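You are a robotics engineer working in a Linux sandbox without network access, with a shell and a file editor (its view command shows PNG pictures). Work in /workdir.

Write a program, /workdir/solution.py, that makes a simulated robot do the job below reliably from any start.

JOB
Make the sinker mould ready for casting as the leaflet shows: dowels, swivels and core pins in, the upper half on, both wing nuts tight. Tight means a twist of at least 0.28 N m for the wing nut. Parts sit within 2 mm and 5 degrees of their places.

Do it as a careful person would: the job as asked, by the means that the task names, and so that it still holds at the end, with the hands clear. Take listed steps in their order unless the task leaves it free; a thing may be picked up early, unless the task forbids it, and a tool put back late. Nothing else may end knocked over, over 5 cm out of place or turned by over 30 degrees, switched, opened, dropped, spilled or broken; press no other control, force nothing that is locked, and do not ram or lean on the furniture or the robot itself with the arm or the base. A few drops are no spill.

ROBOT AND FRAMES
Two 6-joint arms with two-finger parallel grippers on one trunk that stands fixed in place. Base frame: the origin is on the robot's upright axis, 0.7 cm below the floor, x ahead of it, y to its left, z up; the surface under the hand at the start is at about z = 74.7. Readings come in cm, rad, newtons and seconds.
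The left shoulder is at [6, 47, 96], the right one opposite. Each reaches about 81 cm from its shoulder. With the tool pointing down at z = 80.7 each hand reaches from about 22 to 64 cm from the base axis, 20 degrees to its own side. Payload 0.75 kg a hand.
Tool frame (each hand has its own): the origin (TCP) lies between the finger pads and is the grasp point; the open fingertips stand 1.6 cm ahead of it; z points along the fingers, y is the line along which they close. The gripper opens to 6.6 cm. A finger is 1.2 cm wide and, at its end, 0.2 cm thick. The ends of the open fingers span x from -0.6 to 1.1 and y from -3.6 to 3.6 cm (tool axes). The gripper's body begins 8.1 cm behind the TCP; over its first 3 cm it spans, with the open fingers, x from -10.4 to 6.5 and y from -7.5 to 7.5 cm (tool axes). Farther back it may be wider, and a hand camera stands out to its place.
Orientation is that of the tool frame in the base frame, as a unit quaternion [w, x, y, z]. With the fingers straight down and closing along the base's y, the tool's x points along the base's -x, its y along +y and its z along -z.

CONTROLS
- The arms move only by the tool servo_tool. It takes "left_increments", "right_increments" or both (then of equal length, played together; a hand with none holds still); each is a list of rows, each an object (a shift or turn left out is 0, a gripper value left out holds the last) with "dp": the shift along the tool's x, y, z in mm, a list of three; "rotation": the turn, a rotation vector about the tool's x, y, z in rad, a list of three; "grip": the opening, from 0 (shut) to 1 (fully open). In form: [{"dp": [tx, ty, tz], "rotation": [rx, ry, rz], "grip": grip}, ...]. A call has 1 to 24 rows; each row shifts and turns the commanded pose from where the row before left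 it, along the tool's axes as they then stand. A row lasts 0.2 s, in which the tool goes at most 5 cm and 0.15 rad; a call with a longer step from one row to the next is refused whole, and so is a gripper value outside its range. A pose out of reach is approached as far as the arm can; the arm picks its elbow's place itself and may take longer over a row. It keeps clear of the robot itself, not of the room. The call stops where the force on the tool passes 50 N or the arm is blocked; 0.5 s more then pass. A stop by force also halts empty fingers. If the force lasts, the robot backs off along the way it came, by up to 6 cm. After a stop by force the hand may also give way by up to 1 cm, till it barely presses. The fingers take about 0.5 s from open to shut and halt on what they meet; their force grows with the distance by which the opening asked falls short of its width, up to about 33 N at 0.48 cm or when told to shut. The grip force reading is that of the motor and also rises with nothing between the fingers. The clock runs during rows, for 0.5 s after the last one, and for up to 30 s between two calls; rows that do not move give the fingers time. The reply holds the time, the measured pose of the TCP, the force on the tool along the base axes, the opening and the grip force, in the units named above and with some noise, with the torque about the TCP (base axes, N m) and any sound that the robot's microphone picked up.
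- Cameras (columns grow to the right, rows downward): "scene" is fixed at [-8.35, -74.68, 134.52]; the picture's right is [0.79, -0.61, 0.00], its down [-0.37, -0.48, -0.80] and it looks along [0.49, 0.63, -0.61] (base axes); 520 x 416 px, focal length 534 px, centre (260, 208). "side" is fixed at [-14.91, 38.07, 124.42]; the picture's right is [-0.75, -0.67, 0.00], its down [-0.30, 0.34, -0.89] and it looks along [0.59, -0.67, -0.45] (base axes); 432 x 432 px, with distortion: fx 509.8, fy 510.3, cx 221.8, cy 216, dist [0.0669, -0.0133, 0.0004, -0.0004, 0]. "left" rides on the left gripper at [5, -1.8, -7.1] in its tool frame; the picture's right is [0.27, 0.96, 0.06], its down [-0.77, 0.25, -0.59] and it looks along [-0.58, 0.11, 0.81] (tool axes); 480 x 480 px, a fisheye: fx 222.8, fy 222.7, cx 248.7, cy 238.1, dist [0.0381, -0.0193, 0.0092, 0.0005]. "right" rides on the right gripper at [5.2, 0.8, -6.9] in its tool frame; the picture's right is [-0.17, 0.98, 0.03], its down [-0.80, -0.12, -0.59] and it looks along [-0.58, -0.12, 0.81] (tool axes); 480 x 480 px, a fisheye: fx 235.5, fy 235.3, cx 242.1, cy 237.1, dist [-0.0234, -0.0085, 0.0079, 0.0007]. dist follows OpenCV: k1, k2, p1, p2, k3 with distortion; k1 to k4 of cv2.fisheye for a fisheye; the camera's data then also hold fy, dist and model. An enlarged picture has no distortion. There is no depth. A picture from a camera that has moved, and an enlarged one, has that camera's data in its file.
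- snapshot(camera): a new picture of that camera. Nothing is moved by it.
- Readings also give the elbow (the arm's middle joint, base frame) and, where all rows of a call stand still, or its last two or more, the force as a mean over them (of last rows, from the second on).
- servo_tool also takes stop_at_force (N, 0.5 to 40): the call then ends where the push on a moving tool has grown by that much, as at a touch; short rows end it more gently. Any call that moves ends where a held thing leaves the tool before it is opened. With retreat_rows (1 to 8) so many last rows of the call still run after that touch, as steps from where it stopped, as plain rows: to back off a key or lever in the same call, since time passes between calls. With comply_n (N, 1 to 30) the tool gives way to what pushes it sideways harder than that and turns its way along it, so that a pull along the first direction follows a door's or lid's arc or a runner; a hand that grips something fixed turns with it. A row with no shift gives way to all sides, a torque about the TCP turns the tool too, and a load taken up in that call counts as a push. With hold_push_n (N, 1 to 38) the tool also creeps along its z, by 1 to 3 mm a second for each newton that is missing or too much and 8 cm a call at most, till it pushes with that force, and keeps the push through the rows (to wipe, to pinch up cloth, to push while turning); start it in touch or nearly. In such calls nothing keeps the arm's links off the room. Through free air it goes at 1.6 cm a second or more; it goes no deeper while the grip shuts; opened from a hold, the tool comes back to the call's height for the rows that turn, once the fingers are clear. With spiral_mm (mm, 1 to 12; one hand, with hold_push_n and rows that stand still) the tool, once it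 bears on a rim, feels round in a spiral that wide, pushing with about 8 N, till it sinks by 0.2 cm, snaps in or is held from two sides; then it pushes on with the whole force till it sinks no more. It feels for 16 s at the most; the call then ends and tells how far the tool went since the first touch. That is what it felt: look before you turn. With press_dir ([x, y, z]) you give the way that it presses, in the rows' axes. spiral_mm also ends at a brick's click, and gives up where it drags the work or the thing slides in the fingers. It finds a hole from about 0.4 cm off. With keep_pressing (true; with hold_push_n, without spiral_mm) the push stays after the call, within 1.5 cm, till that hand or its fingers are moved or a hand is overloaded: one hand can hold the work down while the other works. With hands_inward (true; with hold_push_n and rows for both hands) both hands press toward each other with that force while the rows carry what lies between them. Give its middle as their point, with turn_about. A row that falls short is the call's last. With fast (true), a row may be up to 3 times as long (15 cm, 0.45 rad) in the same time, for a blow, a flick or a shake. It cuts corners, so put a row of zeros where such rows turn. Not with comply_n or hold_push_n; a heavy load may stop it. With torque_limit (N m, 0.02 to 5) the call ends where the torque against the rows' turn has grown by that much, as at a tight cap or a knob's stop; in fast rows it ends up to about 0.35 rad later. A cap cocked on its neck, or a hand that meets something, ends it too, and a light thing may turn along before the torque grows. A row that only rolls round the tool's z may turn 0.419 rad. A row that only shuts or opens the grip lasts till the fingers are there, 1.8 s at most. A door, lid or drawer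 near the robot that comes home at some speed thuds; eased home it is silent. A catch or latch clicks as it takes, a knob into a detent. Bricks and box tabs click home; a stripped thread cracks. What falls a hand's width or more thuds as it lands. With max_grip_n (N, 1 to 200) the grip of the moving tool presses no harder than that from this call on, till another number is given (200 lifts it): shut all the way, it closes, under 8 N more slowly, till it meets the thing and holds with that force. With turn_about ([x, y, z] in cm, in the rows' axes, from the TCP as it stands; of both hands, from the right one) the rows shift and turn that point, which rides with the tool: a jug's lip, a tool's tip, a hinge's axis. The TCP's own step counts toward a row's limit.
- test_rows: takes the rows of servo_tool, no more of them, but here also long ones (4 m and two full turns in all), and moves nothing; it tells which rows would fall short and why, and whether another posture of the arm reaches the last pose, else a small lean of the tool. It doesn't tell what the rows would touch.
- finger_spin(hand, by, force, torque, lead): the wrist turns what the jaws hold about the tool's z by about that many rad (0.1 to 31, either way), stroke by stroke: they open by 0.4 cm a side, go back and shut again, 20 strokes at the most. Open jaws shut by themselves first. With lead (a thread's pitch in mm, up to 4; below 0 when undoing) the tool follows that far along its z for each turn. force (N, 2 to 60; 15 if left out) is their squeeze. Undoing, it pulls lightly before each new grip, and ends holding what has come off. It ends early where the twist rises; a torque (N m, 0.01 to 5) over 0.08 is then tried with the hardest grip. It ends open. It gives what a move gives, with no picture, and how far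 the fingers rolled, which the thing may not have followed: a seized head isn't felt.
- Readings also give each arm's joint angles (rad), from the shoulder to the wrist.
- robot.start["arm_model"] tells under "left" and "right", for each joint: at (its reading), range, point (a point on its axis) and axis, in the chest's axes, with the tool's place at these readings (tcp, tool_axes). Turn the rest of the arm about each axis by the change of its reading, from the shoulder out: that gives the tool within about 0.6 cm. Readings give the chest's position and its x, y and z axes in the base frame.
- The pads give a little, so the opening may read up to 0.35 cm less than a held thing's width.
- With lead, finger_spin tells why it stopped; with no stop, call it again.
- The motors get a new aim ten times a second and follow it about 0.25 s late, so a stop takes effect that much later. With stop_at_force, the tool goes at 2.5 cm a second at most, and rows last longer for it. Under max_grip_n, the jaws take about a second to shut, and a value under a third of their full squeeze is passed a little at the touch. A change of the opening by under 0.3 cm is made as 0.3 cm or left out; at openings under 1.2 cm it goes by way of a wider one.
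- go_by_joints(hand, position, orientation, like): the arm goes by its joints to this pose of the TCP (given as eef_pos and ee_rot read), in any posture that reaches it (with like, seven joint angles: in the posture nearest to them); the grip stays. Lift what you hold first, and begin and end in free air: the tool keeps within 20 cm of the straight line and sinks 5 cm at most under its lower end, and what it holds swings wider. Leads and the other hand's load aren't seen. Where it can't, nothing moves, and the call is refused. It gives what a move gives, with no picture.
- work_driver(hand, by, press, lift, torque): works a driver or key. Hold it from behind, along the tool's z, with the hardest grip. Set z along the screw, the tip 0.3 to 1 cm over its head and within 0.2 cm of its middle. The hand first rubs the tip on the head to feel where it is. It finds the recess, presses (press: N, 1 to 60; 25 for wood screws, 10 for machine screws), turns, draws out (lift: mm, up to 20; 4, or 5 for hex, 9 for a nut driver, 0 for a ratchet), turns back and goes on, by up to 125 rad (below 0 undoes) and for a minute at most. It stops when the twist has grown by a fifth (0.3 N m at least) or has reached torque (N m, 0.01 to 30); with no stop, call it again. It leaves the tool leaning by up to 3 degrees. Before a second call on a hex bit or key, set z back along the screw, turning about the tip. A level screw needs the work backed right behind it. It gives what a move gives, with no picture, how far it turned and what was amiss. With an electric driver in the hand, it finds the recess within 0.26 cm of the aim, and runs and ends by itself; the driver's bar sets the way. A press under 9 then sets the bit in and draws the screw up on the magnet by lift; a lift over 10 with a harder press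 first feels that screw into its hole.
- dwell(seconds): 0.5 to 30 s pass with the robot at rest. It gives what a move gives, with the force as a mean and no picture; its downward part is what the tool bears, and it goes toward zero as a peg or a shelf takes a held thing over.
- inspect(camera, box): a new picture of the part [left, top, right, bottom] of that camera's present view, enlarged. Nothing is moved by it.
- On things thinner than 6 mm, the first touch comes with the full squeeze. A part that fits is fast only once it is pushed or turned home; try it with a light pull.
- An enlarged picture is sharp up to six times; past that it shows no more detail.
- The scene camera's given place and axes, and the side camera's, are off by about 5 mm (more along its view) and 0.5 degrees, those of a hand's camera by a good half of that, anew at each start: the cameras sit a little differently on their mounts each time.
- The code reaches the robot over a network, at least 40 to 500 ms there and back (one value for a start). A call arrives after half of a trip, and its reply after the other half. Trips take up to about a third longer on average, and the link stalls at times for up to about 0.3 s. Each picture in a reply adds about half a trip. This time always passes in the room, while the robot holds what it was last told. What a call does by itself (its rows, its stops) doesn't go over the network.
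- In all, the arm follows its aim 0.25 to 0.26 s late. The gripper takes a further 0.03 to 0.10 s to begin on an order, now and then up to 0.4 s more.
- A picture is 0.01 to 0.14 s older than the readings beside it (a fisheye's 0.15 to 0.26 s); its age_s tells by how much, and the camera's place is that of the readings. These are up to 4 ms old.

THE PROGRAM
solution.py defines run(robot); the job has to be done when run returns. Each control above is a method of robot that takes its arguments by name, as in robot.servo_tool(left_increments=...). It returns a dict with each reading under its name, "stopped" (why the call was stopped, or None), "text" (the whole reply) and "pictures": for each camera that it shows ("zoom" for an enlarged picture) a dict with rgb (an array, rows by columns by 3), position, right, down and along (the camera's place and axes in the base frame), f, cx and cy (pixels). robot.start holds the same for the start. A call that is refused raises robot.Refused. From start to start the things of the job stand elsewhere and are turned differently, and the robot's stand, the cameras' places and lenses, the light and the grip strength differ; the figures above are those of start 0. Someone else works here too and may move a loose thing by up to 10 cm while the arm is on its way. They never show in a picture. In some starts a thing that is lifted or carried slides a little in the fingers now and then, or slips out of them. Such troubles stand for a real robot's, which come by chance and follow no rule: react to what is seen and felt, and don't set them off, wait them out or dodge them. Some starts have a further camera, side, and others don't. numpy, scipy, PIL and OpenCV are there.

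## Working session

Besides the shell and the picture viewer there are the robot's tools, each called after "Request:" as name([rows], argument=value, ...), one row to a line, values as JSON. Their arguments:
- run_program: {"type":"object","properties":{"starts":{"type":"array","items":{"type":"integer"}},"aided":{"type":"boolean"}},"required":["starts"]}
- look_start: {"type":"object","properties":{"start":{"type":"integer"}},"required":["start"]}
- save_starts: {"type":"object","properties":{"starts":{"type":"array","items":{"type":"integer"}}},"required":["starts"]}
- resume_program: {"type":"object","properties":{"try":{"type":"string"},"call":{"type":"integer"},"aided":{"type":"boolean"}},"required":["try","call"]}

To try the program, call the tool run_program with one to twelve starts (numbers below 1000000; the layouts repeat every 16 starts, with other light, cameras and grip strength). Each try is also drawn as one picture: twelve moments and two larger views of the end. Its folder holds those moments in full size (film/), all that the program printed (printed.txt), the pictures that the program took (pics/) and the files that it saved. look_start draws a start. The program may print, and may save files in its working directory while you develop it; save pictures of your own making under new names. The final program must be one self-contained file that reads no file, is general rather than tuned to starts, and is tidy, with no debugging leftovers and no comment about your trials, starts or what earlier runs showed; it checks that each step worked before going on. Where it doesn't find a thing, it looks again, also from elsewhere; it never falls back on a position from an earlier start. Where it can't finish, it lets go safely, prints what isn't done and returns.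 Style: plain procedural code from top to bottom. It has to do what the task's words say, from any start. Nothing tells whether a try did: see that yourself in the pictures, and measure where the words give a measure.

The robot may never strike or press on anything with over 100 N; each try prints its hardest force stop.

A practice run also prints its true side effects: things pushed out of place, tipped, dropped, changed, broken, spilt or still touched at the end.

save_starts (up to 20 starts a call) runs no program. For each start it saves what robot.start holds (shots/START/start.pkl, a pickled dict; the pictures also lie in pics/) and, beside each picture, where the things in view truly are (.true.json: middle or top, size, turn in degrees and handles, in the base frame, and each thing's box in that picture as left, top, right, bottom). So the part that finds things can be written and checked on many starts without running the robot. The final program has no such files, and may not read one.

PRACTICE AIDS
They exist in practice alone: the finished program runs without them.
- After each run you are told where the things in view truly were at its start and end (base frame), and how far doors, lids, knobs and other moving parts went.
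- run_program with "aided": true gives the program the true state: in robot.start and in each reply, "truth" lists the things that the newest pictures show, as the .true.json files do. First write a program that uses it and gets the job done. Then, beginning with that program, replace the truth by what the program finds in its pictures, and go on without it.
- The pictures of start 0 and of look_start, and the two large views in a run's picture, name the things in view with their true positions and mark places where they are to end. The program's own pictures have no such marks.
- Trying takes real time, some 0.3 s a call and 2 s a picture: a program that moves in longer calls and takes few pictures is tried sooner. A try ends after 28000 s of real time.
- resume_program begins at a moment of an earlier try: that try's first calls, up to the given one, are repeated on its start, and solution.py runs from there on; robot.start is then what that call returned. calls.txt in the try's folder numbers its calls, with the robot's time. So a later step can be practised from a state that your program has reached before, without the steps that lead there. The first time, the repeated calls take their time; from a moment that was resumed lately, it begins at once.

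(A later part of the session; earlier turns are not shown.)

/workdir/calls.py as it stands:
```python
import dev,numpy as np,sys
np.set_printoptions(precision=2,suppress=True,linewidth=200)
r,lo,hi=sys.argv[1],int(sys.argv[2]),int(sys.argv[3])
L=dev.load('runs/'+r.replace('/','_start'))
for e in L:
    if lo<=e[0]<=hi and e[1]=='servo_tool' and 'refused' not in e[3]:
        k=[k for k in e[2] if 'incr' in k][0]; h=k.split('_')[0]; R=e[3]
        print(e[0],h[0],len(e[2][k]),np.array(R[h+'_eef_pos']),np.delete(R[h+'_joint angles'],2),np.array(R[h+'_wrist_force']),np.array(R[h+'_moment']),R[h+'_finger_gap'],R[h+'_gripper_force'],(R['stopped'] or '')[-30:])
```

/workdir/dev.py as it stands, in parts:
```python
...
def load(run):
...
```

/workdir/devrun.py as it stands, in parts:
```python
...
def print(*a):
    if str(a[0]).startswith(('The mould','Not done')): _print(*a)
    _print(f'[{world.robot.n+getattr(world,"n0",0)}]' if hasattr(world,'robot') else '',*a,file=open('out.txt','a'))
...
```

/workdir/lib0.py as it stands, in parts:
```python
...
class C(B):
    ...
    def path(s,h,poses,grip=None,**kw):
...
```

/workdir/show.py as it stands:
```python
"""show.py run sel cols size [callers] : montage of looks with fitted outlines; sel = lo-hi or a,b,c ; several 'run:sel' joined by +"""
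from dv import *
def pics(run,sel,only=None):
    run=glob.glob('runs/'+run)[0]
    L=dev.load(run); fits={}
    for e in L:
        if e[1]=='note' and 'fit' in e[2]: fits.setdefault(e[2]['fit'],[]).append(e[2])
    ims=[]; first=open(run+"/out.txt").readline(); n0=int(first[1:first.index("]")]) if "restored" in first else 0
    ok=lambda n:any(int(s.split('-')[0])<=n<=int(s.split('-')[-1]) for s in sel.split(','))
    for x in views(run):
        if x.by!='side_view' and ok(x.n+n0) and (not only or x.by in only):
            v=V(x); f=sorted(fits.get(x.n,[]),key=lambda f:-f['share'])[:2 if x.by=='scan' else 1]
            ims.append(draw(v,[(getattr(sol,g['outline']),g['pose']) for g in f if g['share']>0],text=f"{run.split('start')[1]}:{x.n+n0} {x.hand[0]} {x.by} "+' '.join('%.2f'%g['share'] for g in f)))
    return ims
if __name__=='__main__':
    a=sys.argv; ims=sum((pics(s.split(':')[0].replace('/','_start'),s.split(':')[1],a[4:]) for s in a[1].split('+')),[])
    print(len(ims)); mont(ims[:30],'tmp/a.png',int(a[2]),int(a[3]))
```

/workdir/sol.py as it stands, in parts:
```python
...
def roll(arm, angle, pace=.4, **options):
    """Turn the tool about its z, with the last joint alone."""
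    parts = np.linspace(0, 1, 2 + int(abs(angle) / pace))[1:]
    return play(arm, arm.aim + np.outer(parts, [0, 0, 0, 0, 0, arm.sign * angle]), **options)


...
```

```bash
cd /workdir && head -70 runs/049_start39/out.txt | cut -c1-170; python3 calls.py 049/39 10 50 | cut -c1-170; python3 show.py 049/39:10-60 4 380
```

```text
[589] restored /workdir/runs/048_start39/ck_589_win.pkl 0.03
[589] PLAN wing nut right 0.46 final 1.74 [ 0.35  1.09  0.93  0.71  0.98 -1.49] [ 0.72  0.6   1.7  -0.8   0.41  1.12] [-8.8 -0.3]
[591]  seen wing nut [-10.446   9.12   -2.914] [-0.023 -0.021  0.001 -0.001  0.004  0.002] 0.9
[593]  seen wing nut [-10.454   9.124  -2.915] [-0.007  0.005 -0.001  0.002  0.001 -0.004] 0.89
[594]    settle [-0.028  0.018  0.079] [ 0.5  0.4 -0.1] 0.6
[595]    settle [-0.017 -0.001 -0.189] [-0.4 -0.  -0.3] 1.4
[596]    settle [ 0.038 -0.152 -0.183] [-0.6 -0.2  0.2] -1.1
[597]    settle [ 0.067 -0.196 -0.263] [-0.5 -0.5  0.2] 0.1
[598]    settle [-0.034 -0.028  0.033] [-0.3 -0.4  0.4] -0.9
[599]  gripped 1.64 1.74 [ 0.05  -0.023  0.004] [ 0.023  0.016 -0.047  0.001  0.014 -0.011]
[601]  held [-0.034  0.021 -0.059 -0.006 -0.001 -0.013] 0.83 0.83 1.64 w [ 0.011 -0.019  0.068] ('T', [59.2, -15.5, 76.9], 83.0, 0)
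[601]  convey [3.  3.6 4.2 4.8 5.  5.4 5.7 6.2 6.5 6.5 7.2 7.2]
[603]  held [ 0.105  0.013  0.208 -0.005 -0.014 -0.032] 0.42 0.73 1.54 w [-0.032  0.029 -0.23 ] ('T', [50.4, -14.7, 82.7], 19.0, 2)
[604]  mould [-0.041  0.085  0.031  0.001  0.     0.   ] 0.88
[605]    settle [-0.202 -0.045 -0.122] [-0.1  0.2  0.3] 0.4
[606]    settle [-0.046 -0.01  -0.158] [0.1 0.  0.1] -0.8
[607]    settle [ 0.041 -0.075 -0.224] [-0.1 -0.2 -0.1] 1.8
[608]    settle [ 0.06  -0.002 -0.08 ] [-0.5 -0.5 -0.6] -0.9
[608]    settle [ 0.06  -0.002 -0.38 ] [-0.5 -0.5 -0.6] -0.9
[609]    settle [ 0.05  -0.028 -0.345] [-0.6 -0.3 -0.9] 4.9
[610] Mishap: the wing nut has slid in the fingers
[611]  convey [7.  7.  7.  6.2 5.7 5.5 5.3 5.  4.6 4.1 3.6 2.2]
[613]  held [ 0.678 -0.041  0.631 -0.007 -0.02   0.039] 0.22 0.54 0.26 w [ 0.176  0.033 -0.91 ] ('T', [59.2, -14.5, 75.6], 84.0, 62)
[615]    settle [ 0.073 -0.383  0.44 ] [-0.2 -0.7  0.5] 12.5
[616]    settle [-0.055 -0.107 -0.976] [ 0.1  0.1 -0.5] -0.5
[617]    settle [ 0.035 -0.15  -0.904] [ 0.2 -1.2  0.3] 6.7
[618]    settle [ 0.099 -0.173 -0.863] [ 0.2 -2.1  1. ] 6.1
[619]    settle [ 0.179 -0.194 -0.872] [ 0.2 -2.4  0.8] 6.6
[625] PLAN wing nut right 0.5 final 1.74 [ 0.35  1.1   0.91  0.71  0.98 -1.49] [ 0.72  0.6   1.7  -0.8   0.41  1.12] [-8.8 -0.3]
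[627]  seen wing nut [-10.194   9.103  -2.914] [ 0.452 -0.232  0.001  0.001  0.003 -0.127] 0.86
[629]  seen wing nut [-10.114   9.087  -2.915] [ 0.08  -0.017 -0.002  0.    -0.002  0.004] 0.89
[630]    settle [-0.102 -0.195 -0.396] [-0.3 -0.1  0.6] -1.3
[631]    settle [-0.081 -0.015 -0.148] [-0.2 -0.6  0.5] -0.8
[632]    settle [-0.024 -0.001 -0.099] [ 0.2 -0.  -0.2] 1.4
[633]    settle [-0.027  0.009 -0.099] [ 0.2 -0.  -0.2] 1.0
[634]    settle [-0.009  0.023 -0.099] [ 0.2 -0.  -0.2] 0.8
[635]    settle [ 0.162 -0.157 -0.222] [-0.  -0.7  0.2] 0.5
[636]    settle [-0.047  0.045  0.104] [-0.1 -0.5 -0.2] 0.5
[637]    settle [-0.033  0.028  0.104] [-0.1 -0.3 -0. ] 1.9
[638]    settle [ 0.025 -0.102 -0.011] [-0.  -0.4  0.4] -0.4
[639]  gripped 1.61 1.74 [-0.025 -0.102  0.004] [-0.109  0.089  0.201 -0.001  0.008  0.001]
[641]  held [ 0.006  0.015  0.012  0.003  0.007 -0.009] 0.84 0.84 1.61 w [-0.002 -0.015 -0.014] ('T', [59.2, -15.8, 77.2], 76.0, 1)
[641]  convey [3.  3.8 4.4 5.  5.3 5.5 5.8 6.2 6.5 7.  7.3 7.3]
[643]  held [ 0.01  -0.003  0.017 -0.002  0.002 -0.005] 0.86 0.86 1.61 w [ 0.002  0.003 -0.019] ('T', [50.2, -14.4, 82.7], 16.0, 1)
[644]  mould [-0.031  0.097  0.015  0.001  0.     0.   ] 0.87
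[645]    settle [-0.064  0.025 -0.34 ] [-0.1 -0.4  0.2] 0.2
[646]    settle [-0.17   0.034  0.049] [-0.1  0.   0.1] 0.8
[647]    settle [-0.044 -0.069 -0.07 ] [-0.5 -0.2 -0. ] -0.6
[648]    settle [-0.08   0.017 -0.021] [-0.4 -0.  -0.3] -0.6
[649]    settle [ 0.056  0.042 -0.047] [-0.4 -0.3 -0.3] -0.3
[650]    settle [ 0.158  0.071 -0.058] [ 0.2  0.  -0.5] 0.7
[651]    settle [ 0.084 -0.086 -0.098] [-0.1 -0.1  0.2] 0.5
[652]    settle [-0.032 -0.042 -0.036] [0.2 0.3 0.1] -1.3
[652]    settle [-0.032 -0.042 -0.336] [0.2 0.3 0.1] -1.3
[653]    settle [ 0.05  -0.114 -0.24 ] [-1.  -0.5 -0.7] 2.7
[654]    settle [ 0.014 -0.066 -0.178] [-1.  -0.9 -0.6] 4.6
[655]    settle [ 0.005 -0.068 -0.01 ] [-1.  -0.9 -0.5] 4.5
[656]    press 4 [ 0.093 -0.089  0.123] 3.066 [1.2, 1.4, 5.7]
[657]    press 7 [ 0.101 -0.075  0.101] 3.067 [-1.6, -0.2, 12.6]
[658]    rub [-0.009 -0.054 -0.016 -0.02   0.002  0.016] 3.052 [-2.2, -4.0, 6.5]
[663]  nut [0.043 0.07  3.109] 43 0.37
[665]  nut [0.    0.    3.041] 0 0.0
[665] Mishap: the wing nut is not on its stud
[681] candidate wing nut 0.52
[683]  seen wing nut [-28.579 -13.429  -2.028] [ 0.    0.    0.    0.   -0.   -0.07] 0.0
[685]  pinpoint wing nut [-28.579 -13.429  -2.028] [0. 0. 0. 0. 0. 0.] 0.0 0 ('T', [50.3, -15.1, 79.8], -62.0, 35)
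[685] candidate wing nut 0.5
[687]  seen wing nut [-28.656 -21.325  -2.028] [ 0.    0.    0.    0.   -0.   -0.07] 0.0
[689]  pinpoint wing nut [-28.656 -21.325  -2.028] [0. 0. 0. 0. 0. 0.] 0.0 0 ('T', [50.3, -15.1, 79.8], -62.0, 35)
[689] candidate wing nut 0.5
10 r 1 [ 59.33 -15.81  74.97] [ 0.35  1.09  0.96  0.74  0.95 -1.52] [0.7 0.2 3.3] [ 0.02 -0.04 -0.07] 1.64 32.7 
11 r 6 [ 59.25 -15.83  77.55] [ 0.35  1.03  0.98  0.72  0.98 -1.48] [ 4.5  2.1 -2. ] [ 0.03 -0.09 -0.03] 1.64 33.5 
13 r 20 [ 50.65 -15.65  83.54] [ 0.72  0.55  1.7  -0.75  0.45  1.08] [ 2.9  1.6 -0.8] [-0.04  0.01 -0.05] 1.54 33.0 
16 r 3 [ 50.52 -15.7   81.67] [ 0.72  0.59  1.69 -0.76  0.45  1.12] [-1.6 -1.6  0.4] [-0.01 -0.04 -0.01] 1.54 33.0 
17 r 5 [ 50.53 -15.55  81.7 ] [ 0.72  0.59  1.68 -0.75  0.44  1.11] [ 0.   0.7 -0.8] [-0.06  0.03 -0.03] 1.54 33.3 
18 r 3 [ 50.62 -15.49  81.32] [ 0.72  0.6   1.69 -0.77  0.43  1.14] [-0.5  0.2  1.8] [-0.05  0.05 -0.09] 1.54 33.3 
19 r 5 [ 50.56 -15.47  81.18] [ 0.72  0.6   1.7  -0.8   0.41  1.16] [ 1.6  1.  -0.9] [-0.05  0.04 -0.11] 1.54 32.6 
20 r 5 [ 50.59 -15.48  81.15] [ 0.72  0.6   1.7  -0.81  0.41  1.17] [-4.4 -4.3  4.9] [-0.03  0.08  0.  ] 1.52 33.1 
21 r 5 [ 50.85 -15.49  81.67] [ 0.72  0.59  1.71 -0.88  0.39  1.23] [0.3 0.4 3.8] [-0.1  -0.03 -0.06] 0.26 33.1 
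22 r 4 [ 50.8  -15.46  81.68] [ 0.72  0.59  1.71 -0.88  0.39  1.22] [ 1.   0.7 -1.3] [ 0.08 -0.01  0.  ] 0.26 32.8 
23 r 21 [ 59.19 -15.66  77.85] [ 0.36  1.03  0.96  0.68  0.99 -1.41] [-0.9  0.  -0.1] [-0.02  0.06  0.08] 0.26 32.6 
25 r 6 [ 59.5  -15.73  76.98] [ 0.36  1.04  0.95  0.66  0.97 -1.44] [-3.  -1.9  2.4] [0.01 0.14 0.06] 0.26 32.7 
26 r 8 [ 59.68 -15.68  76.97] [ 0.36  1.05  0.95  0.67  0.96 -1.44] [-9.1 -5.4 12.5] [0.13 0.08 0.08] 0.28 33.6 
27 r 5 [ 59.41 -15.71  76.97] [ 0.36  1.05  0.94  0.65  0.99 -1.44] [ 1.7 -0.1 -0.5] [-0.01 -0.06 -0.08] 0.26 33.1 
28 r 5 [ 59.46 -15.68  76.9 ] [ 0.36  1.04  0.96  0.69  0.96 -1.45] [ 1.3 -0.6  6.7] [0.04 0.2  0.12] 0.28 33.1 
29 r 5 [ 59.48 -15.65  76.86] [ 0.36  1.04  0.98  0.71  0.95 -1.47] [ 1.7 -1.9  6.1] [0.03 0.13 0.11] 0.28 33.0 
30 r 5 [ 59.52 -15.59  76.87] [ 0.36  1.04  0.98  0.72  0.95 -1.48] [-3.8 -2.7  6.6] [ 0.08 -0.08 -0.02] 0.26 33.1 
31 r 5 [ 59.52 -15.58  76.87] [ 0.36  1.04  0.98  0.72  0.95 -1.49] [-3.8 -2.2  7.1] [ 0.07 -0.06 -0.01] 0.26 32.8 
32 r 1 [ 59.14 -15.61  76.03] [ 0.36  1.06  0.97  0.72  0.96 -1.49] [-4.7 -1.7  1.8] [ 0.01 -0.1  -0.04] 1.46 0.1 
33 r 7 [ 59.08 -15.56  79.61] [ 0.36  0.99  0.98  0.69  1.01 -1.44] [ 6.2  2.  -2. ] [ 0.01  0.02 -0.01] 1.46 0.0 
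34 r 4 [ 58.93 -15.62  79.5 ] [ 0.36  0.99  0.98  0.69  1.01 -1.44] [-1.  -0.7  0.3] [-0.02 -0.01  0.  ] 1.46 0.0 
35 r 1 [ 58.99 -15.54  79.68] [ 0.36  0.99  0.98  0.69  1.02 -1.44] [-3.7 -1.4  0.1] [ 0.07 -0.04 -0.04] 2.46 0.1 
36 r 8 [ 58.93 -15.61  83.38] [ 0.36  0.93  0.96  0.66  1.08 -1.38] [ 0.8  0.4 -1.7] [ 0.05 -0.04 -0.08] 2.46 0.1 
37 r 8 [ 59.54 -15.63  79.87] [ 0.36  1.01  0.93  0.68  1.04 -1.43] [-3.2 -1.3  0.5] [-0.04  0.04  0.  ] 6.56 0.1 
39 r 7 [ 59.31 -16.23  77.56] [ 0.36  0.97  1.09  0.72  0.86 -1.42] [ 5.3  2.1 -1.7] [-0.04  0.02  0.05] 6.56 0.0 
41 r 1 [ 59.31 -16.23  77.56] [ 0.36  0.97  1.09  0.72  0.86 -1.42] [ 3.5  2.2 -1.3] [ 0.   -0.01  0.  ] 2.76 0.0 
42 r 5 [ 59.14 -16.15  77.32] [ 0.36  0.97  1.1   0.74  0.85 -1.44] [ 4.7  2.2 -0.8] [-0.04  0.05  0.04] 2.76 0.1 
43 r 7 [ 59.14 -16.09  75.09] [ 0.36  1.03  1.07  0.75  0.85 -1.45] [-3.6 -1.6  1.4] [-0.03  0.05  0.03] 2.76 0.1 
44 r 5 [ 59.13 -16.09  75.09] [ 0.36  1.03  1.07  0.75  0.85 -1.45] [0.4 0.7 1. ] [-0.05 -0.01  0.03] 2.76 0.0 
45 r 5 [ 59.12 -16.07  75.09] [ 0.36  1.03  1.07  0.75  0.85 -1.45] [-0.7 -1.2  0.8] [-0.03 -0.01  0.07] 2.76 0.1 
46 r 5 [ 59.34 -15.94  75.21] [ 0.36  1.03  1.07  0.76  0.84 -1.46] [0.9 1.1 0.5] [-0.06  0.04  0.08] 2.76 0.1 
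47 r 5 [ 59.09 -16.09  74.89] [ 0.36  1.03  1.08  0.76  0.83 -1.47] [4.2 1.1 0.5] [0.01 0.05 0.08] 2.76 0.1 
48 r 5 [ 59.11 -16.08  74.89] [ 0.36  1.03  1.08  0.76  0.83 -1.47] [-1.2 -0.5  1.9] [-0.03  0.01  0.07] 2.75 0.1 
49 r 5 [ 59.25 -16.06  75.  ] [ 0.36  1.03  1.07  0.76  0.83 -1.46] [-0.4 -1.  -0.4] [ 0.04 -0.05  0.01] 2.76 0.1 
50 r 1 [ 59.26 -15.98  75.19] [ 0.36  1.03  1.07  0.75  0.84 -1.46] [-2.5 -0.9 -0.6] [ 0.04 -0.09 -0.04] 1.61 33.2 
0Traceback (most recent call last):
  File "/workdir/show.py", line 17, in <module>
    print(len(ims)); mont(ims[:30],'tmp/a.png',int(a[2]),int(a[3]))
                     ~~~~^^^^^^^^^^^^^^^^^^^^^^^^^^^^^^^^^^^^^^^^^^
  File "/workdir/mont.py", line 5, in mont
    h=max(i.shape[0] for i in ims); w=max(i.shape[1] for i in ims)
ValueError: max() iterable argument is empty
```

View /workdir/tmp/a.png

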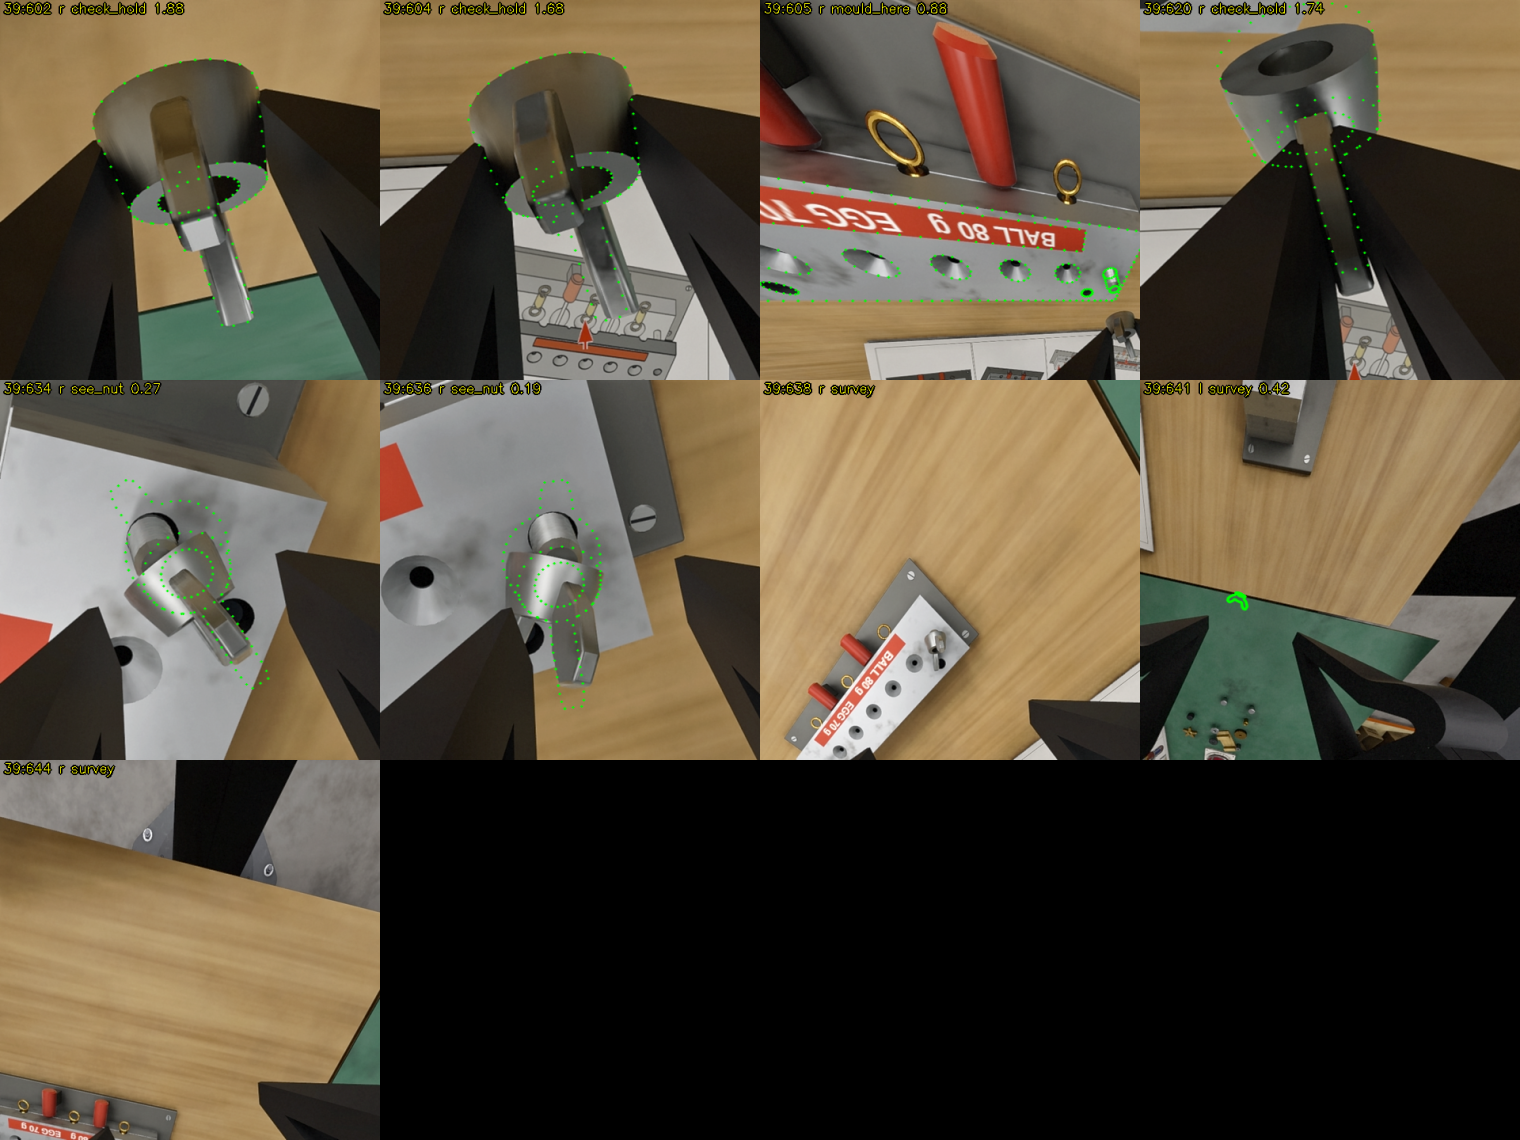

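```bash
cd /workdir && grep " lid " runs/04[458]_*/out.txt | cut -c5-100 | head -40; python3 calls.py 049/39 54 74 | cut -c1-170; python3 show.py 049/39:600-666 4 380; grep -n "closed_outline" -A12 src/d_shapes.py | head -40; grep -n "NUT =" -B1 -A4 src/d_shapes.py
```

```text
/044_start35/out.txt:[712]  lid [-0.028  0.038  0.052  0.001  0.     0.008] 0.9
/044_start36/out.txt:[520]  lid [ 0.071 -0.019  0.134 -0.008 -0.004 -0.004] 0.94
/044_start38/out.txt:[499]  lid [-0.019  0.033  0.039 -0.009 -0.003 -0.002] 0.95
/044_start40/out.txt:[541]  lid [-0.066  0.019  0.073 -0.     0.001 -0.007] 0.92
/044_start42/out.txt:[540]  lid [ 0.002  0.067  0.07  -0.002  0.003  0.001] 0.96
/044_start43/out.txt:[465]  lid [ 0.058  0.064  0.073 -0.014  0.005 -0.003] 0.96
/044_start44/out.txt:[608]  lid [ 0.048 -0.046  0.53  -0.065 -0.022 -0.003] 0.96
/044_start44/out.txt:[610]  lid [ 0.037 -0.034  0.551 -0.067 -0.023 -0.003] 0.95
/044_start44/out.txt:[612]  lid [ 0.066 -0.048  0.551 -0.068 -0.023 -0.003] 0.95
/044_start44/out.txt:[614]  lid [ 0.047 -0.023  0.554 -0.068 -0.023 -0.003] 0.95
/044_start44/out.txt:[616]  lid [ 0.043 -0.034  0.548 -0.067 -0.022 -0.003] 0.95
/044_start44/out.txt:[618]  lid [ 0.059 -0.063  0.531 -0.067 -0.023 -0.003] 0.95
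/044_start44/out.txt:[620]  lid [ 0.048 -0.035  0.542 -0.068 -0.023 -0.003] 0.95
/044_start44/out.txt:[622]  lid [ 0.063 -0.033  0.558 -0.068 -0.023 -0.003] 0.95
/044_start44/out.txt:[624]  lid [ 0.026 -0.061  0.533 -0.067 -0.023 -0.003] 0.95
/044_start44/out.txt:[626]  lid [ 0.039 -0.058  0.537 -0.068 -0.022 -0.003] 0.95
/044_start44/out.txt:[628]  lid [ 0.053 -0.056  0.555 -0.068 -0.023 -0.003] 0.95
/044_start44/out.txt:[630]  lid [ 0.051 -0.053  0.536 -0.067 -0.023 -0.003] 0.95
/044_start44/out.txt:[632]  lid [ 0.062 -0.047  0.546 -0.068 -0.023 -0.003] 0.96
/044_start45/out.txt:[526]  lid [-0.115  0.072  0.093  0.002  0.001  0.002] 0.94
/044_start46/out.txt:[601]  lid [ 0.054 -0.041  0.063 -0.004 -0.005 -0.006] 0.9
/044_start47/out.txt:[465]  lid [-0.056  0.001  0.086 -0.008  0.005 -0.004] 0.96
/044_start49/out.txt:[503]  lid [-0.066 -0.002  0.114 -0.006  0.005  0.004] 0.97
/044_start53/out.txt:[562]  lid [-0.002  0.028  0.084 -0.008  0.005  0.   ] 0.95
/045_start48/out.txt:[460]  lid [-0.01  -0.045  0.033  0.003  0.002 -0.001] 0.93
/045_start50/out.txt:[431]  lid [ 0.056  0.087  0.09  -0.005  0.004  0.002] 0.95
/045_start51/out.txt:[1060]  lid [-0.07   0.109  0.109 -0.     0.004  0.001] 0.91
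/045_start52/out.txt:[568]  lid [-0.091  0.112  0.12  -0.008 -0.004  0.001] 0.93
/045_start54/out.txt:[497]  lid [-0.036  0.039  0.126 -0.006 -0.005 -0.002] 0.96
/045_start55/out.txt:[554]  lid [-0.028  0.043  0.09  -0.006 -0.003  0.004] 0.95
/045_start56/out.txt:[516]  lid [-0.131 -0.049  0.098 -0.001  0.001  0.   ] 0.96
/045_start57/out.txt:[478]  lid [-0.026  0.021  0.036  0.004 -0.002  0.001] 0.91
/045_start62/out.txt:[578]  lid [ 0.038 -0.056  0.089 -0.004 -0.004 -0.004] 0.91
/045_start63/out.txt:[437]  lid [-0.01  -0.004  0.085  0.001  0.005 -0.003] 0.96
/045_start76/out.txt:[772]  lid [ 0.064 -0.007  0.101 -0.007 -0.003 -0.   ] 0.94
/048_start104/out.txt:[539]  lid [-0.048  0.072  0.095 -0.002  0.001 -0.003] 0.94
/048_start108/out.txt:[582]  lid [-0.039  0.015  0.089 -0.005 -0.004  0.001] 0.95
/048_start35/out.txt:[681]  lid [-0.044  0.066  0.054  0.001  0.003  0.003] 0.91
/048_start38/out.txt:[504]  lid [-0.013  0.023  0.074 -0.007 -0.004 -0.004] 0.96
/048_start39/out.txt:[472]  lid [-0.032  0.038  0.077 -0.004 -0.003  0.   ] 0.95
56 r 3 [ 50.58 -15.55  81.79] [ 0.72  0.58  1.71 -0.85  0.4   1.19] [ 0.1 -0.9  0.2] [ 0.01 -0.01 -0.02] 1.61 33.3 
57 r 5 [ 50.55 -15.64  81.41] [ 0.72  0.59  1.71 -0.85  0.4   1.19] [-1.  -0.7  0.8] [ 0.01  0.02 -0.04] 1.61 32.9 
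58 r 5 [ 50.68 -15.55  81.53] [ 0.72  0.59  1.71 -0.87  0.4   1.2 ] [ 0.  -0.5 -0.6] [-0.05  0.   -0.01] 1.61 33.1 
59 r 5 [ 50.59 -15.56  81.48] [ 0.72  0.59  1.71 -0.87  0.4   1.19] [-1.8 -1.  -0.6] [-0.01 -0.03 -0.02] 1.61 33.1 
60 r 5 [ 50.6  -15.43  81.5 ] [ 0.72  0.59  1.71 -0.86  0.39  1.19] [-0.3 -0.1 -0.3] [-0.1   0.01 -0.05] 1.61 32.8 
61 r 3 [ 50.61 -15.32  81.06] [ 0.72  0.6   1.7  -0.84  0.4   1.17] [-1.5 -0.6  0.7] [0.03 0.02 0.04] 1.61 32.5 
62 r 5 [ 50.74 -15.43  81.11] [ 0.72  0.6   1.7  -0.86  0.4   1.2 ] [-1.1 -0.8  0.5] [0.07 0.   0.02] 1.61 32.9 
63 r 5 [ 50.67 -15.52  81.05] [ 0.72  0.6   1.7  -0.85  0.41  1.18] [ 0.3 -0.3 -1.3] [0.04 0.03 0.  ] 1.61 32.6 
64 r 5 [ 50.77 -15.49  80.97] [ 0.72  0.6   1.72 -0.94  0.38  1.26] [ 1.9 -0.1  2.7] [-0.09  0.02 -0.06] 1.58 33.0 
65 r 5 [ 50.72 -15.52  80.91] [ 0.72  0.6   1.73 -0.95  0.37  1.28] [1.  0.1 4.6] [-0.09  0.06 -0.06] 1.52 33.1 
66 r 5 [ 50.72 -15.53  80.9 ] [ 0.72  0.6   1.73 -0.95  0.37  1.28] [-0.4  0.   4.5] [-0.08  0.06 -0.09] 1.5 33.3 
67 r 3 [ 50.54 -15.57  80.9 ] [ 0.72  0.6   1.72 -0.87  0.38  1.2 ] [1.2 1.4 5.7] [ 0.12 -0.1   0.07] 1.46 32.7 
68 r 3 [ 50.55 -15.58  80.9 ] [ 0.72  0.6   1.72 -0.86  0.39  1.19] [-1.6 -0.2 12.6] [ 0.05 -0.04  0.01] 1.46 33.0 
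69 r 16 [ 50.45 -14.89  81.32] [ 0.83  1.11  0.69 -0.59  1.63  1.98] [-2.2 -4.   6.5] [-0.01 -0.09  0.09] 1.46 32.6 
70 r 4 [ 50.46 -14.9   81.31] [ 0.83  1.11  0.69 -0.58  1.64  1.97] [4.3 3.2 4.8] [-0.11 -0.04 -0.02] 1.46 33.1 
71 r 1 [ 50.49 -14.86  81.3 ] [ 0.83  1.11  0.68 -0.58  1.64  1.97] [ 1.3  2.5 -0.1] [-0.08  0.05 -0.05] 2.46 0.1 
72 r 7 [ 50.15 -14.56  83.99] [ 0.83  1.08  0.65 -0.56  1.7   1.91] [ 0.4  0.7 -1.3] [ 0.07 -0.09  0.02] 2.46 0.0 
73 r 10 [ 50.13 -15.13  84.34] [ 0.63  0.77  1.11 -0.01  1.23  1.9 ] [0.9 0.4 1.1] [-0.08  0.08  0.04] 2.16 0.1 
11
154:def closed_outline(eye):
155-    studs = [edge for x in (-8.5, 8.5)
156-             for edge in (flanks(eye, [x, 0, LID], [x, 0, 3], .4, 6), arc([x, 0, STUD_TOP], .3, .3, 16))]
157-    return np.vstack([lid_outline(eye)] + studs)
158-
159-
101-                 for y in (-.17, .17)])
102:NUT = [turned(2, (0, .85), (1, .675)), WING, WING * [-1, 1, 1]]
103-
104-
105-def dowel_outline(eye):
106-    return silhouette(eye, DOWEL, .1)
```

View /workdir/tmp/a.png

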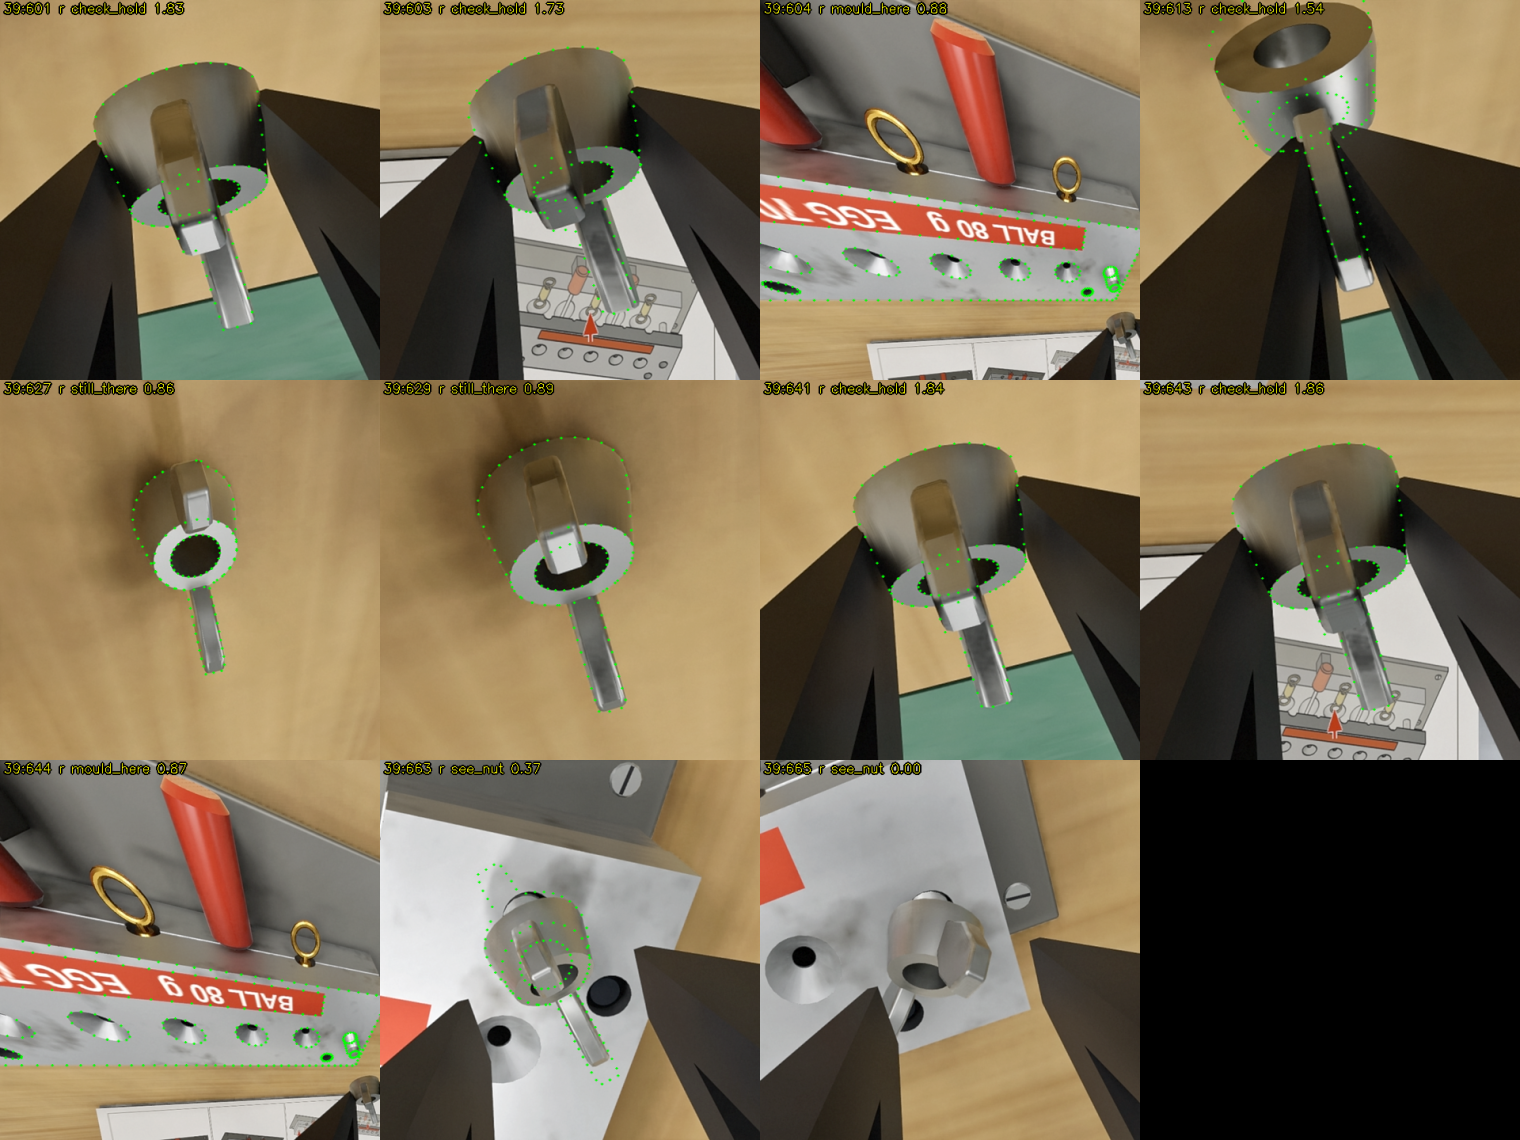

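```bash
cd /workdir && cat > tmp/n.py <<'EOF'
import sys; sys.path.insert(0,'/workdir')
import dev,glob,re,numpy as np
from scipy.spatial.transform import Rotation as R
rows=[]
for d in sorted(glob.glob('runs/0[34]*_*')):
    try: T=open(d+'/out.txt').read().split('\n')
    except: continue
    if not any('PLAN wing' in l for l in T): continue
    off=0
    m=re.match(r'\[(\d+)\] restored',T[0])
    if m: off=int(m[1])
    L={e[0]+off:e for e in dev.load(d) if e[1]=='servo_tool' and 'refused' not in e[3]}
    for i,l in enumerate(T):
        m=re.match(r'\[(\d+)\] PLAN wing nut (\w+) (\S+) final (\S+)',l)
        if not m: continue
        h=m[2]; a=b=None; helds=0; sh=None; mo=''
        for k in T[i+1:]:
            if 'PLAN' in k or 'Mishap' in k and b is None: break
            n=re.match(r'\[(\d+)\]',k)
            if not n: continue
            n=int(n[1])
            if ' held ' in k: helds+=1
            if ' mould ' in k and a is None: a=n; mo=k.split('[')[2][:20]
            if ' rub ' in k and b is None: b=n
            if ' nut [' in k and b and 'seen' not in k: sh=k.split()[-1]; break
        if a and b:
            c=[n for n in range(a,b+1) if n in L]
            q=L[c[0]][3][h+'_ee_rot']; M=R.from_quat(np.roll(q,-1)).as_matrix()
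            tilt=np.degrees(np.arcsin(M[2,0]))
            g=[L[n][3][h+'_finger_gap'] for n in c]
            rows.append((round(tilt),d[5:],m[4],g[0],round(g[-1]-g[0],2),helds,sh,mo))
for r in sorted(rows): print(*r)
EOF
python3 tmp/n.py | awk '{printf "%s%s", $0, (NR%2? "   ||   ":"\n")}'
```

```text
-43 044_start38 1.71 1.58 -0.01 2 0.68 -0.043  0.07   0.054   ||   -43 045_start54 1.71 1.56 0.0 2 0.78 -0.07   0.046  0.047
-42 041_start15 0.35 0.24 0.0 2 0.0 -0.054 -0.104 -0.005   ||   -42 048_start38 1.71 1.57 -0.02 2 0.64 -0.019  0.077  0.026
-36 049_start39 1.74 1.61 -0.15 2 0.37 -0.031  0.097  0.015   ||   -35 048_start47 1.69 1.54 0.0 2 0.78  0.015 -0.027  0.052
-34 048_start39 1.74 1.52 -1.26 3 0.27 -0.038  0.078  0.029   ||   -33 044_start36 1.67 1.56 -0.04 2 0.51  0.033 -0.007  0.061
-33 045_start52 1.66 1.56 -0.04 2 0.86 -0.128  0.061  0.075   ||   -31 045_start76 1.64 1.52 -0.02 2 0.85  0.014  0.035  0.073
-30 048_start108 1.64 1.49 -0.02 2 0.85 -0.045  0.041  0.048   ||   -29 041_start23 1.74 1.58 -0.01 2 0.88 -0.05   0.063  0.02 
-29 047_start108 1.63 1.49 0.0 2 0.9 -0.05   0.074  0.057   ||   -29 048_start60 1.63 1.5 -0.07 2 0.82 -0.095  0.192  0.05 
-28 045_start55 1.75 1.56 0.0 2 0.79 -0.022  0.008  0.047   ||   -24 035_start3 1.62 1.45 0.0 3 0.73  0.006  0.03   0.123
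-24 041_start25 1.6 1.37 0.0 2 0.91 0.048 0.027 0.013 0.   ||   -24 045_start57 1.6 1.43 0.0 2 0.86 -0.024 -0.004  0.044
-23 041_start19 1.62 1.48 -0.04 2 0.71 -0.077  0.026  0.067   ||   -23 045_start51 1.62 1.49 0.0 2 0.81 -0.08   0.134  0.101
-23 048_start35 1.62 1.48 -0.01 2 0.8 -0.028  0.057  0.065   ||   -23 048_start41 1.6 1.41 0.0 2 0.78  0.064 -0.026  0.03 
-23 048_start51 1.62 1.49 -0.03 2 0.8 -0.082  0.064  0.07    ||   -22 044_start35 1.62 1.46 -0.01 2 0.81 -0.018  0.012  0.071
-20 036_start18 1.76 1.56 -0.02 2 0.83  0.004 -0.027  0.063   ||   -20 041_start19 1.62 1.44 -0.04 2 0.91 -0.046 -0.002  0.018
-20 041_start34 1.76 1.62 0.0 2 0.77  0.086  0.036  0.061   ||   -20 044_start35 1.62 1.4 -0.01 2 0.82 -0.024  0.052  0.074
-20 044_start49 1.62 1.39 -0.01 2 0.82 -0.058  0.027  0.077   ||   -20 045_start50 1.76 1.56 0.0 2 0.82  0.085  0.114  0.039
-20 048_start51 1.62 1.46 0.0 2 0.84 -0.013 -0.054  0.002   ||   -19 041_start33 1.61 1.47 -0.03 2 0.87 -0.005  0.013  0.028
-19 045_start51 1.62 1.46 0.0 2 0.87 -0.016  0.018  0.032   ||   -19 048_start35 1.62 1.4 -0.02 2 0.67 -0.025  0.085  0.124
-18 035_start3 1.62 1.42 0.0 2 0.82  0.006  0.023  0.011   ||   -18 044_start40 1.58 1.4 0.0 2 0.88 -0.033  0.058  0.049
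-18 044_start53 1.57 1.34 0.0 2 0.88  0.037  0.054  0.039   ||   -17 036_start10 1.53 1.38 -0.03 2 0.89  0.045  0.094  0.048
-17 041_start37 1.57 1.4 0.0 2 0.87  0.05   0.007  0.038   ||   -17 044_start42 1.53 1.35 0.0 2 0.88  0.049  0.037  0.016
-17 045_start56 1.58 1.4 -0.02 2 0.86 -0.021 -0.067  0.039   ||   -17 048_start42 1.52 1.35 0.0 2 0.87  0.112  0.064  0.016
-17 048_start56 1.58 1.41 0.0 2 0.63  0.037  0.053  0.044   ||   -16 041_start33 1.61 1.44 -0.04 2 0.9  0.046  0.039  0.039
-15 036_start8 1.58 1.41 -0.02 2 0.9  0.094  0.044  0.021   ||   -15 044_start40 1.58 1.43 -0.01 2 0.69 -0.051  0.059  0.088
-15 044_start49 1.62 1.42 0.0 2 0.88 -0.     0.005 -0.002   ||   -15 048_start104 1.58 1.4 0.0 2 0.88  0.06   0.092  0.019
-15 048_start104 1.58 1.43 -0.05 2 0.71 -0.098  0.064  0.033   ||   -15 048_start56 1.58 1.4 0.0 2 0.86 -0.008  0.053  0.066
-14 036_start8 1.58 1.41 0.0 2 0.86 -0.016  0.092  0.034   ||   -14 044_start46 1.78 1.65 -0.02 2 0.76 -0.048  0.009  0.022
-14 045_start52 1.66 1.48 0.0 2 0.83 -0.054  0.019  0.007   ||   -14 045_start56 1.58 1.4 0.0 2 0.86 -0.075 -0.04   0.054
-14 045_start62 1.78 1.65 -0.03 2 0.84 -0.049 -0.05   0.044   ||   -14 048_start46 1.78 1.63 -0.09 2 0.69 -0.02   0.092  0.052
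-13 036_start14 1.78 1.5 -0.02 2 0.79 -0.002  0.015  0.048   ||   -13 044_start46 1.78 1.65 0.0 2 0.88  0.067 -0.04   0.047
-12 036_start10 1.53 1.35 0.0 2 0.8 -0.006  0.094  0.039   ||   -12 045_start62 1.78 1.59 0.0 2 0.84  0.013 -0.029  0.009
-12 045_start76 1.64 1.5 -0.02 2 0.88  0.07   0.013  0.012   ||   -12 047_start108 1.63 1.49 0.0 2 0.87 -0.005  0.     0.056
-12 048_start108 1.64 1.51 0.0 2 0.92 -0.002  0.016  0.037   ||   -12 048_start42 1.52 1.35 0.0 2 0.83  0.02   0.104  0.031
-12 048_start60 1.63 1.5 0.0 2 0.86  0.003  0.026  0.001   ||   -11 032_start0 1.55 1.36 0.0 2 0.9 -0.031 -0.004  0.026
-11 036_start14 1.78 1.58 -0.02 2 0.83  0.071  0.016  0.042   ||   -11 041_start37 1.57 1.44 -0.02 2 0.8 -0.036  0.016  0.045
-11 044_start42 1.53 1.38 -0.03 2 0.85  0.013  0.076  0.042   ||   -11 044_start47 1.69 1.54 0.0 2 0.85  0.027  0.01   0.064
-11 044_start53 1.57 1.43 -0.01 2 0.9 -0.021  0.055  0.038   ||   -11 045_start48 1.55 1.38 0.0 2 0.88 -0.022 -0.005  0.04 
-11 048_start46 1.78 1.63 -0.05 2 0.88  0.046  0.043  0.038   ||   -10 035_start16 1.55 1.4 -0.04 3 0.84  0.033  0.014  0.061
-10 036_start11 3.94 3.81 0.0 2 0.9 -0.016 -0.041  0.057   ||   -10 041_start32 1.55 1.34 0.0 2 0.86 -0.076  0.026  0.015
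-10 043_start15 1.68 1.54 -0.03 2 0.88  0.012 -0.107 -0.047   ||   -10 044_start43 3.94 3.84 0.0 2 0.82  0.051  0.055  0.023
-9 041_start34 4.01 3.9 0.0 2 0.93 0.038 0.083 0.049 0.   ||   -8 036_start18 4.0 3.89 0.0 2 0.81 -0.112 -0.03   0.065
-8 045_start50 4.0 3.89 0.0 2 0.85  0.02   0.115  0.031   ||   -5 044_start36 1.49 1.36 0.0 2 0.8  0.114 -0.027  0.026
-3 035_start13 1.59 1.44 0.0 3 0.87  0.072  0.033  0.04    ||   -3 044_start45 1.59 1.44 -0.1 2 0.82 -0.166  0.068  0.073
-3 044_start45 1.59 1.44 0.0 2 0.83 -0.079  0.007  0.049   ||   -2 035_start13 1.59 1.39 0.0 2 0.76 0.026 0.043 0.078 0.
-1 036_start11 1.73 1.57 0.0 2 0.78 -0.061 -0.016  0.05    ||   -1 041_start22 1.71 1.57 -0.01 2 0.88 -0.046  0.078  0.034
-1 044_start38 1.71 1.58 -0.01 2 0.84 -0.007  0.098  0.046   ||   -1 044_start43 1.73 1.63 -0.03 2 0.85  0.047  0.089  0.041
0 045_start54 1.71 1.53 0.0 2 0.91 -0.075  0.045  0.058   ||   0 048_start38 1.71 1.6 -0.02 2 0.78  0.004  0.111  0.034
1 035_start16 1.55 1.43 0.0 2 0.88  0.032  0.033  0.035   ||   1 041_start23 1.74 1.64 -0.04 2 0.86  0.003  0.06  -0.008
1 041_start32 1.55 1.41 0.0 2 0.86  0.032  0.053  0.03    ||   1 048_start39 1.74 1.58 -0.01 2 0.84 -0.019  0.015  0.024
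2 032_start0 1.55 1.4 0.0 2 0.86 -0.172  0.029  0.033   ||   2 033_start0 1.55 1.43 0.0 2 0.83  0.01   0.041  0.051
2 045_start48 1.55 1.41 0.0 2 0.88  0.007 -0.031  0.038   ||   2 045_start55 1.75 1.6 0.0 2 0.86 -0.051  0.017  0.026
8 041_start25 3.64 3.53 0.0 2 0.85  0.008  0.025  0.05    ||   8 045_start57 3.64 3.54 0.0 2 0.9 -0.109  0.025  0.066
8 048_start41 3.64 3.53 0.0 2 0.76  0.021 -0.014  0.009   ||   11 036_start15 1.68 1.56 -0.02 2 0.88 -0.027 -0.02   0.002
11 044_start47 1.69 1.55 -0.01 2 0.79 -0.057  0.025  0.062   ||   12 041_start15 1.68 1.56 -0.07 2 0.89 -0.094 -0.052 -0.005
12 045_start63 1.69 1.55 -0.04 2 0.83  0.014  0.008  0.05    ||   12 048_start47 1.69 1.54 0.0 2 0.8 -0.05  -0.016  0.061
```

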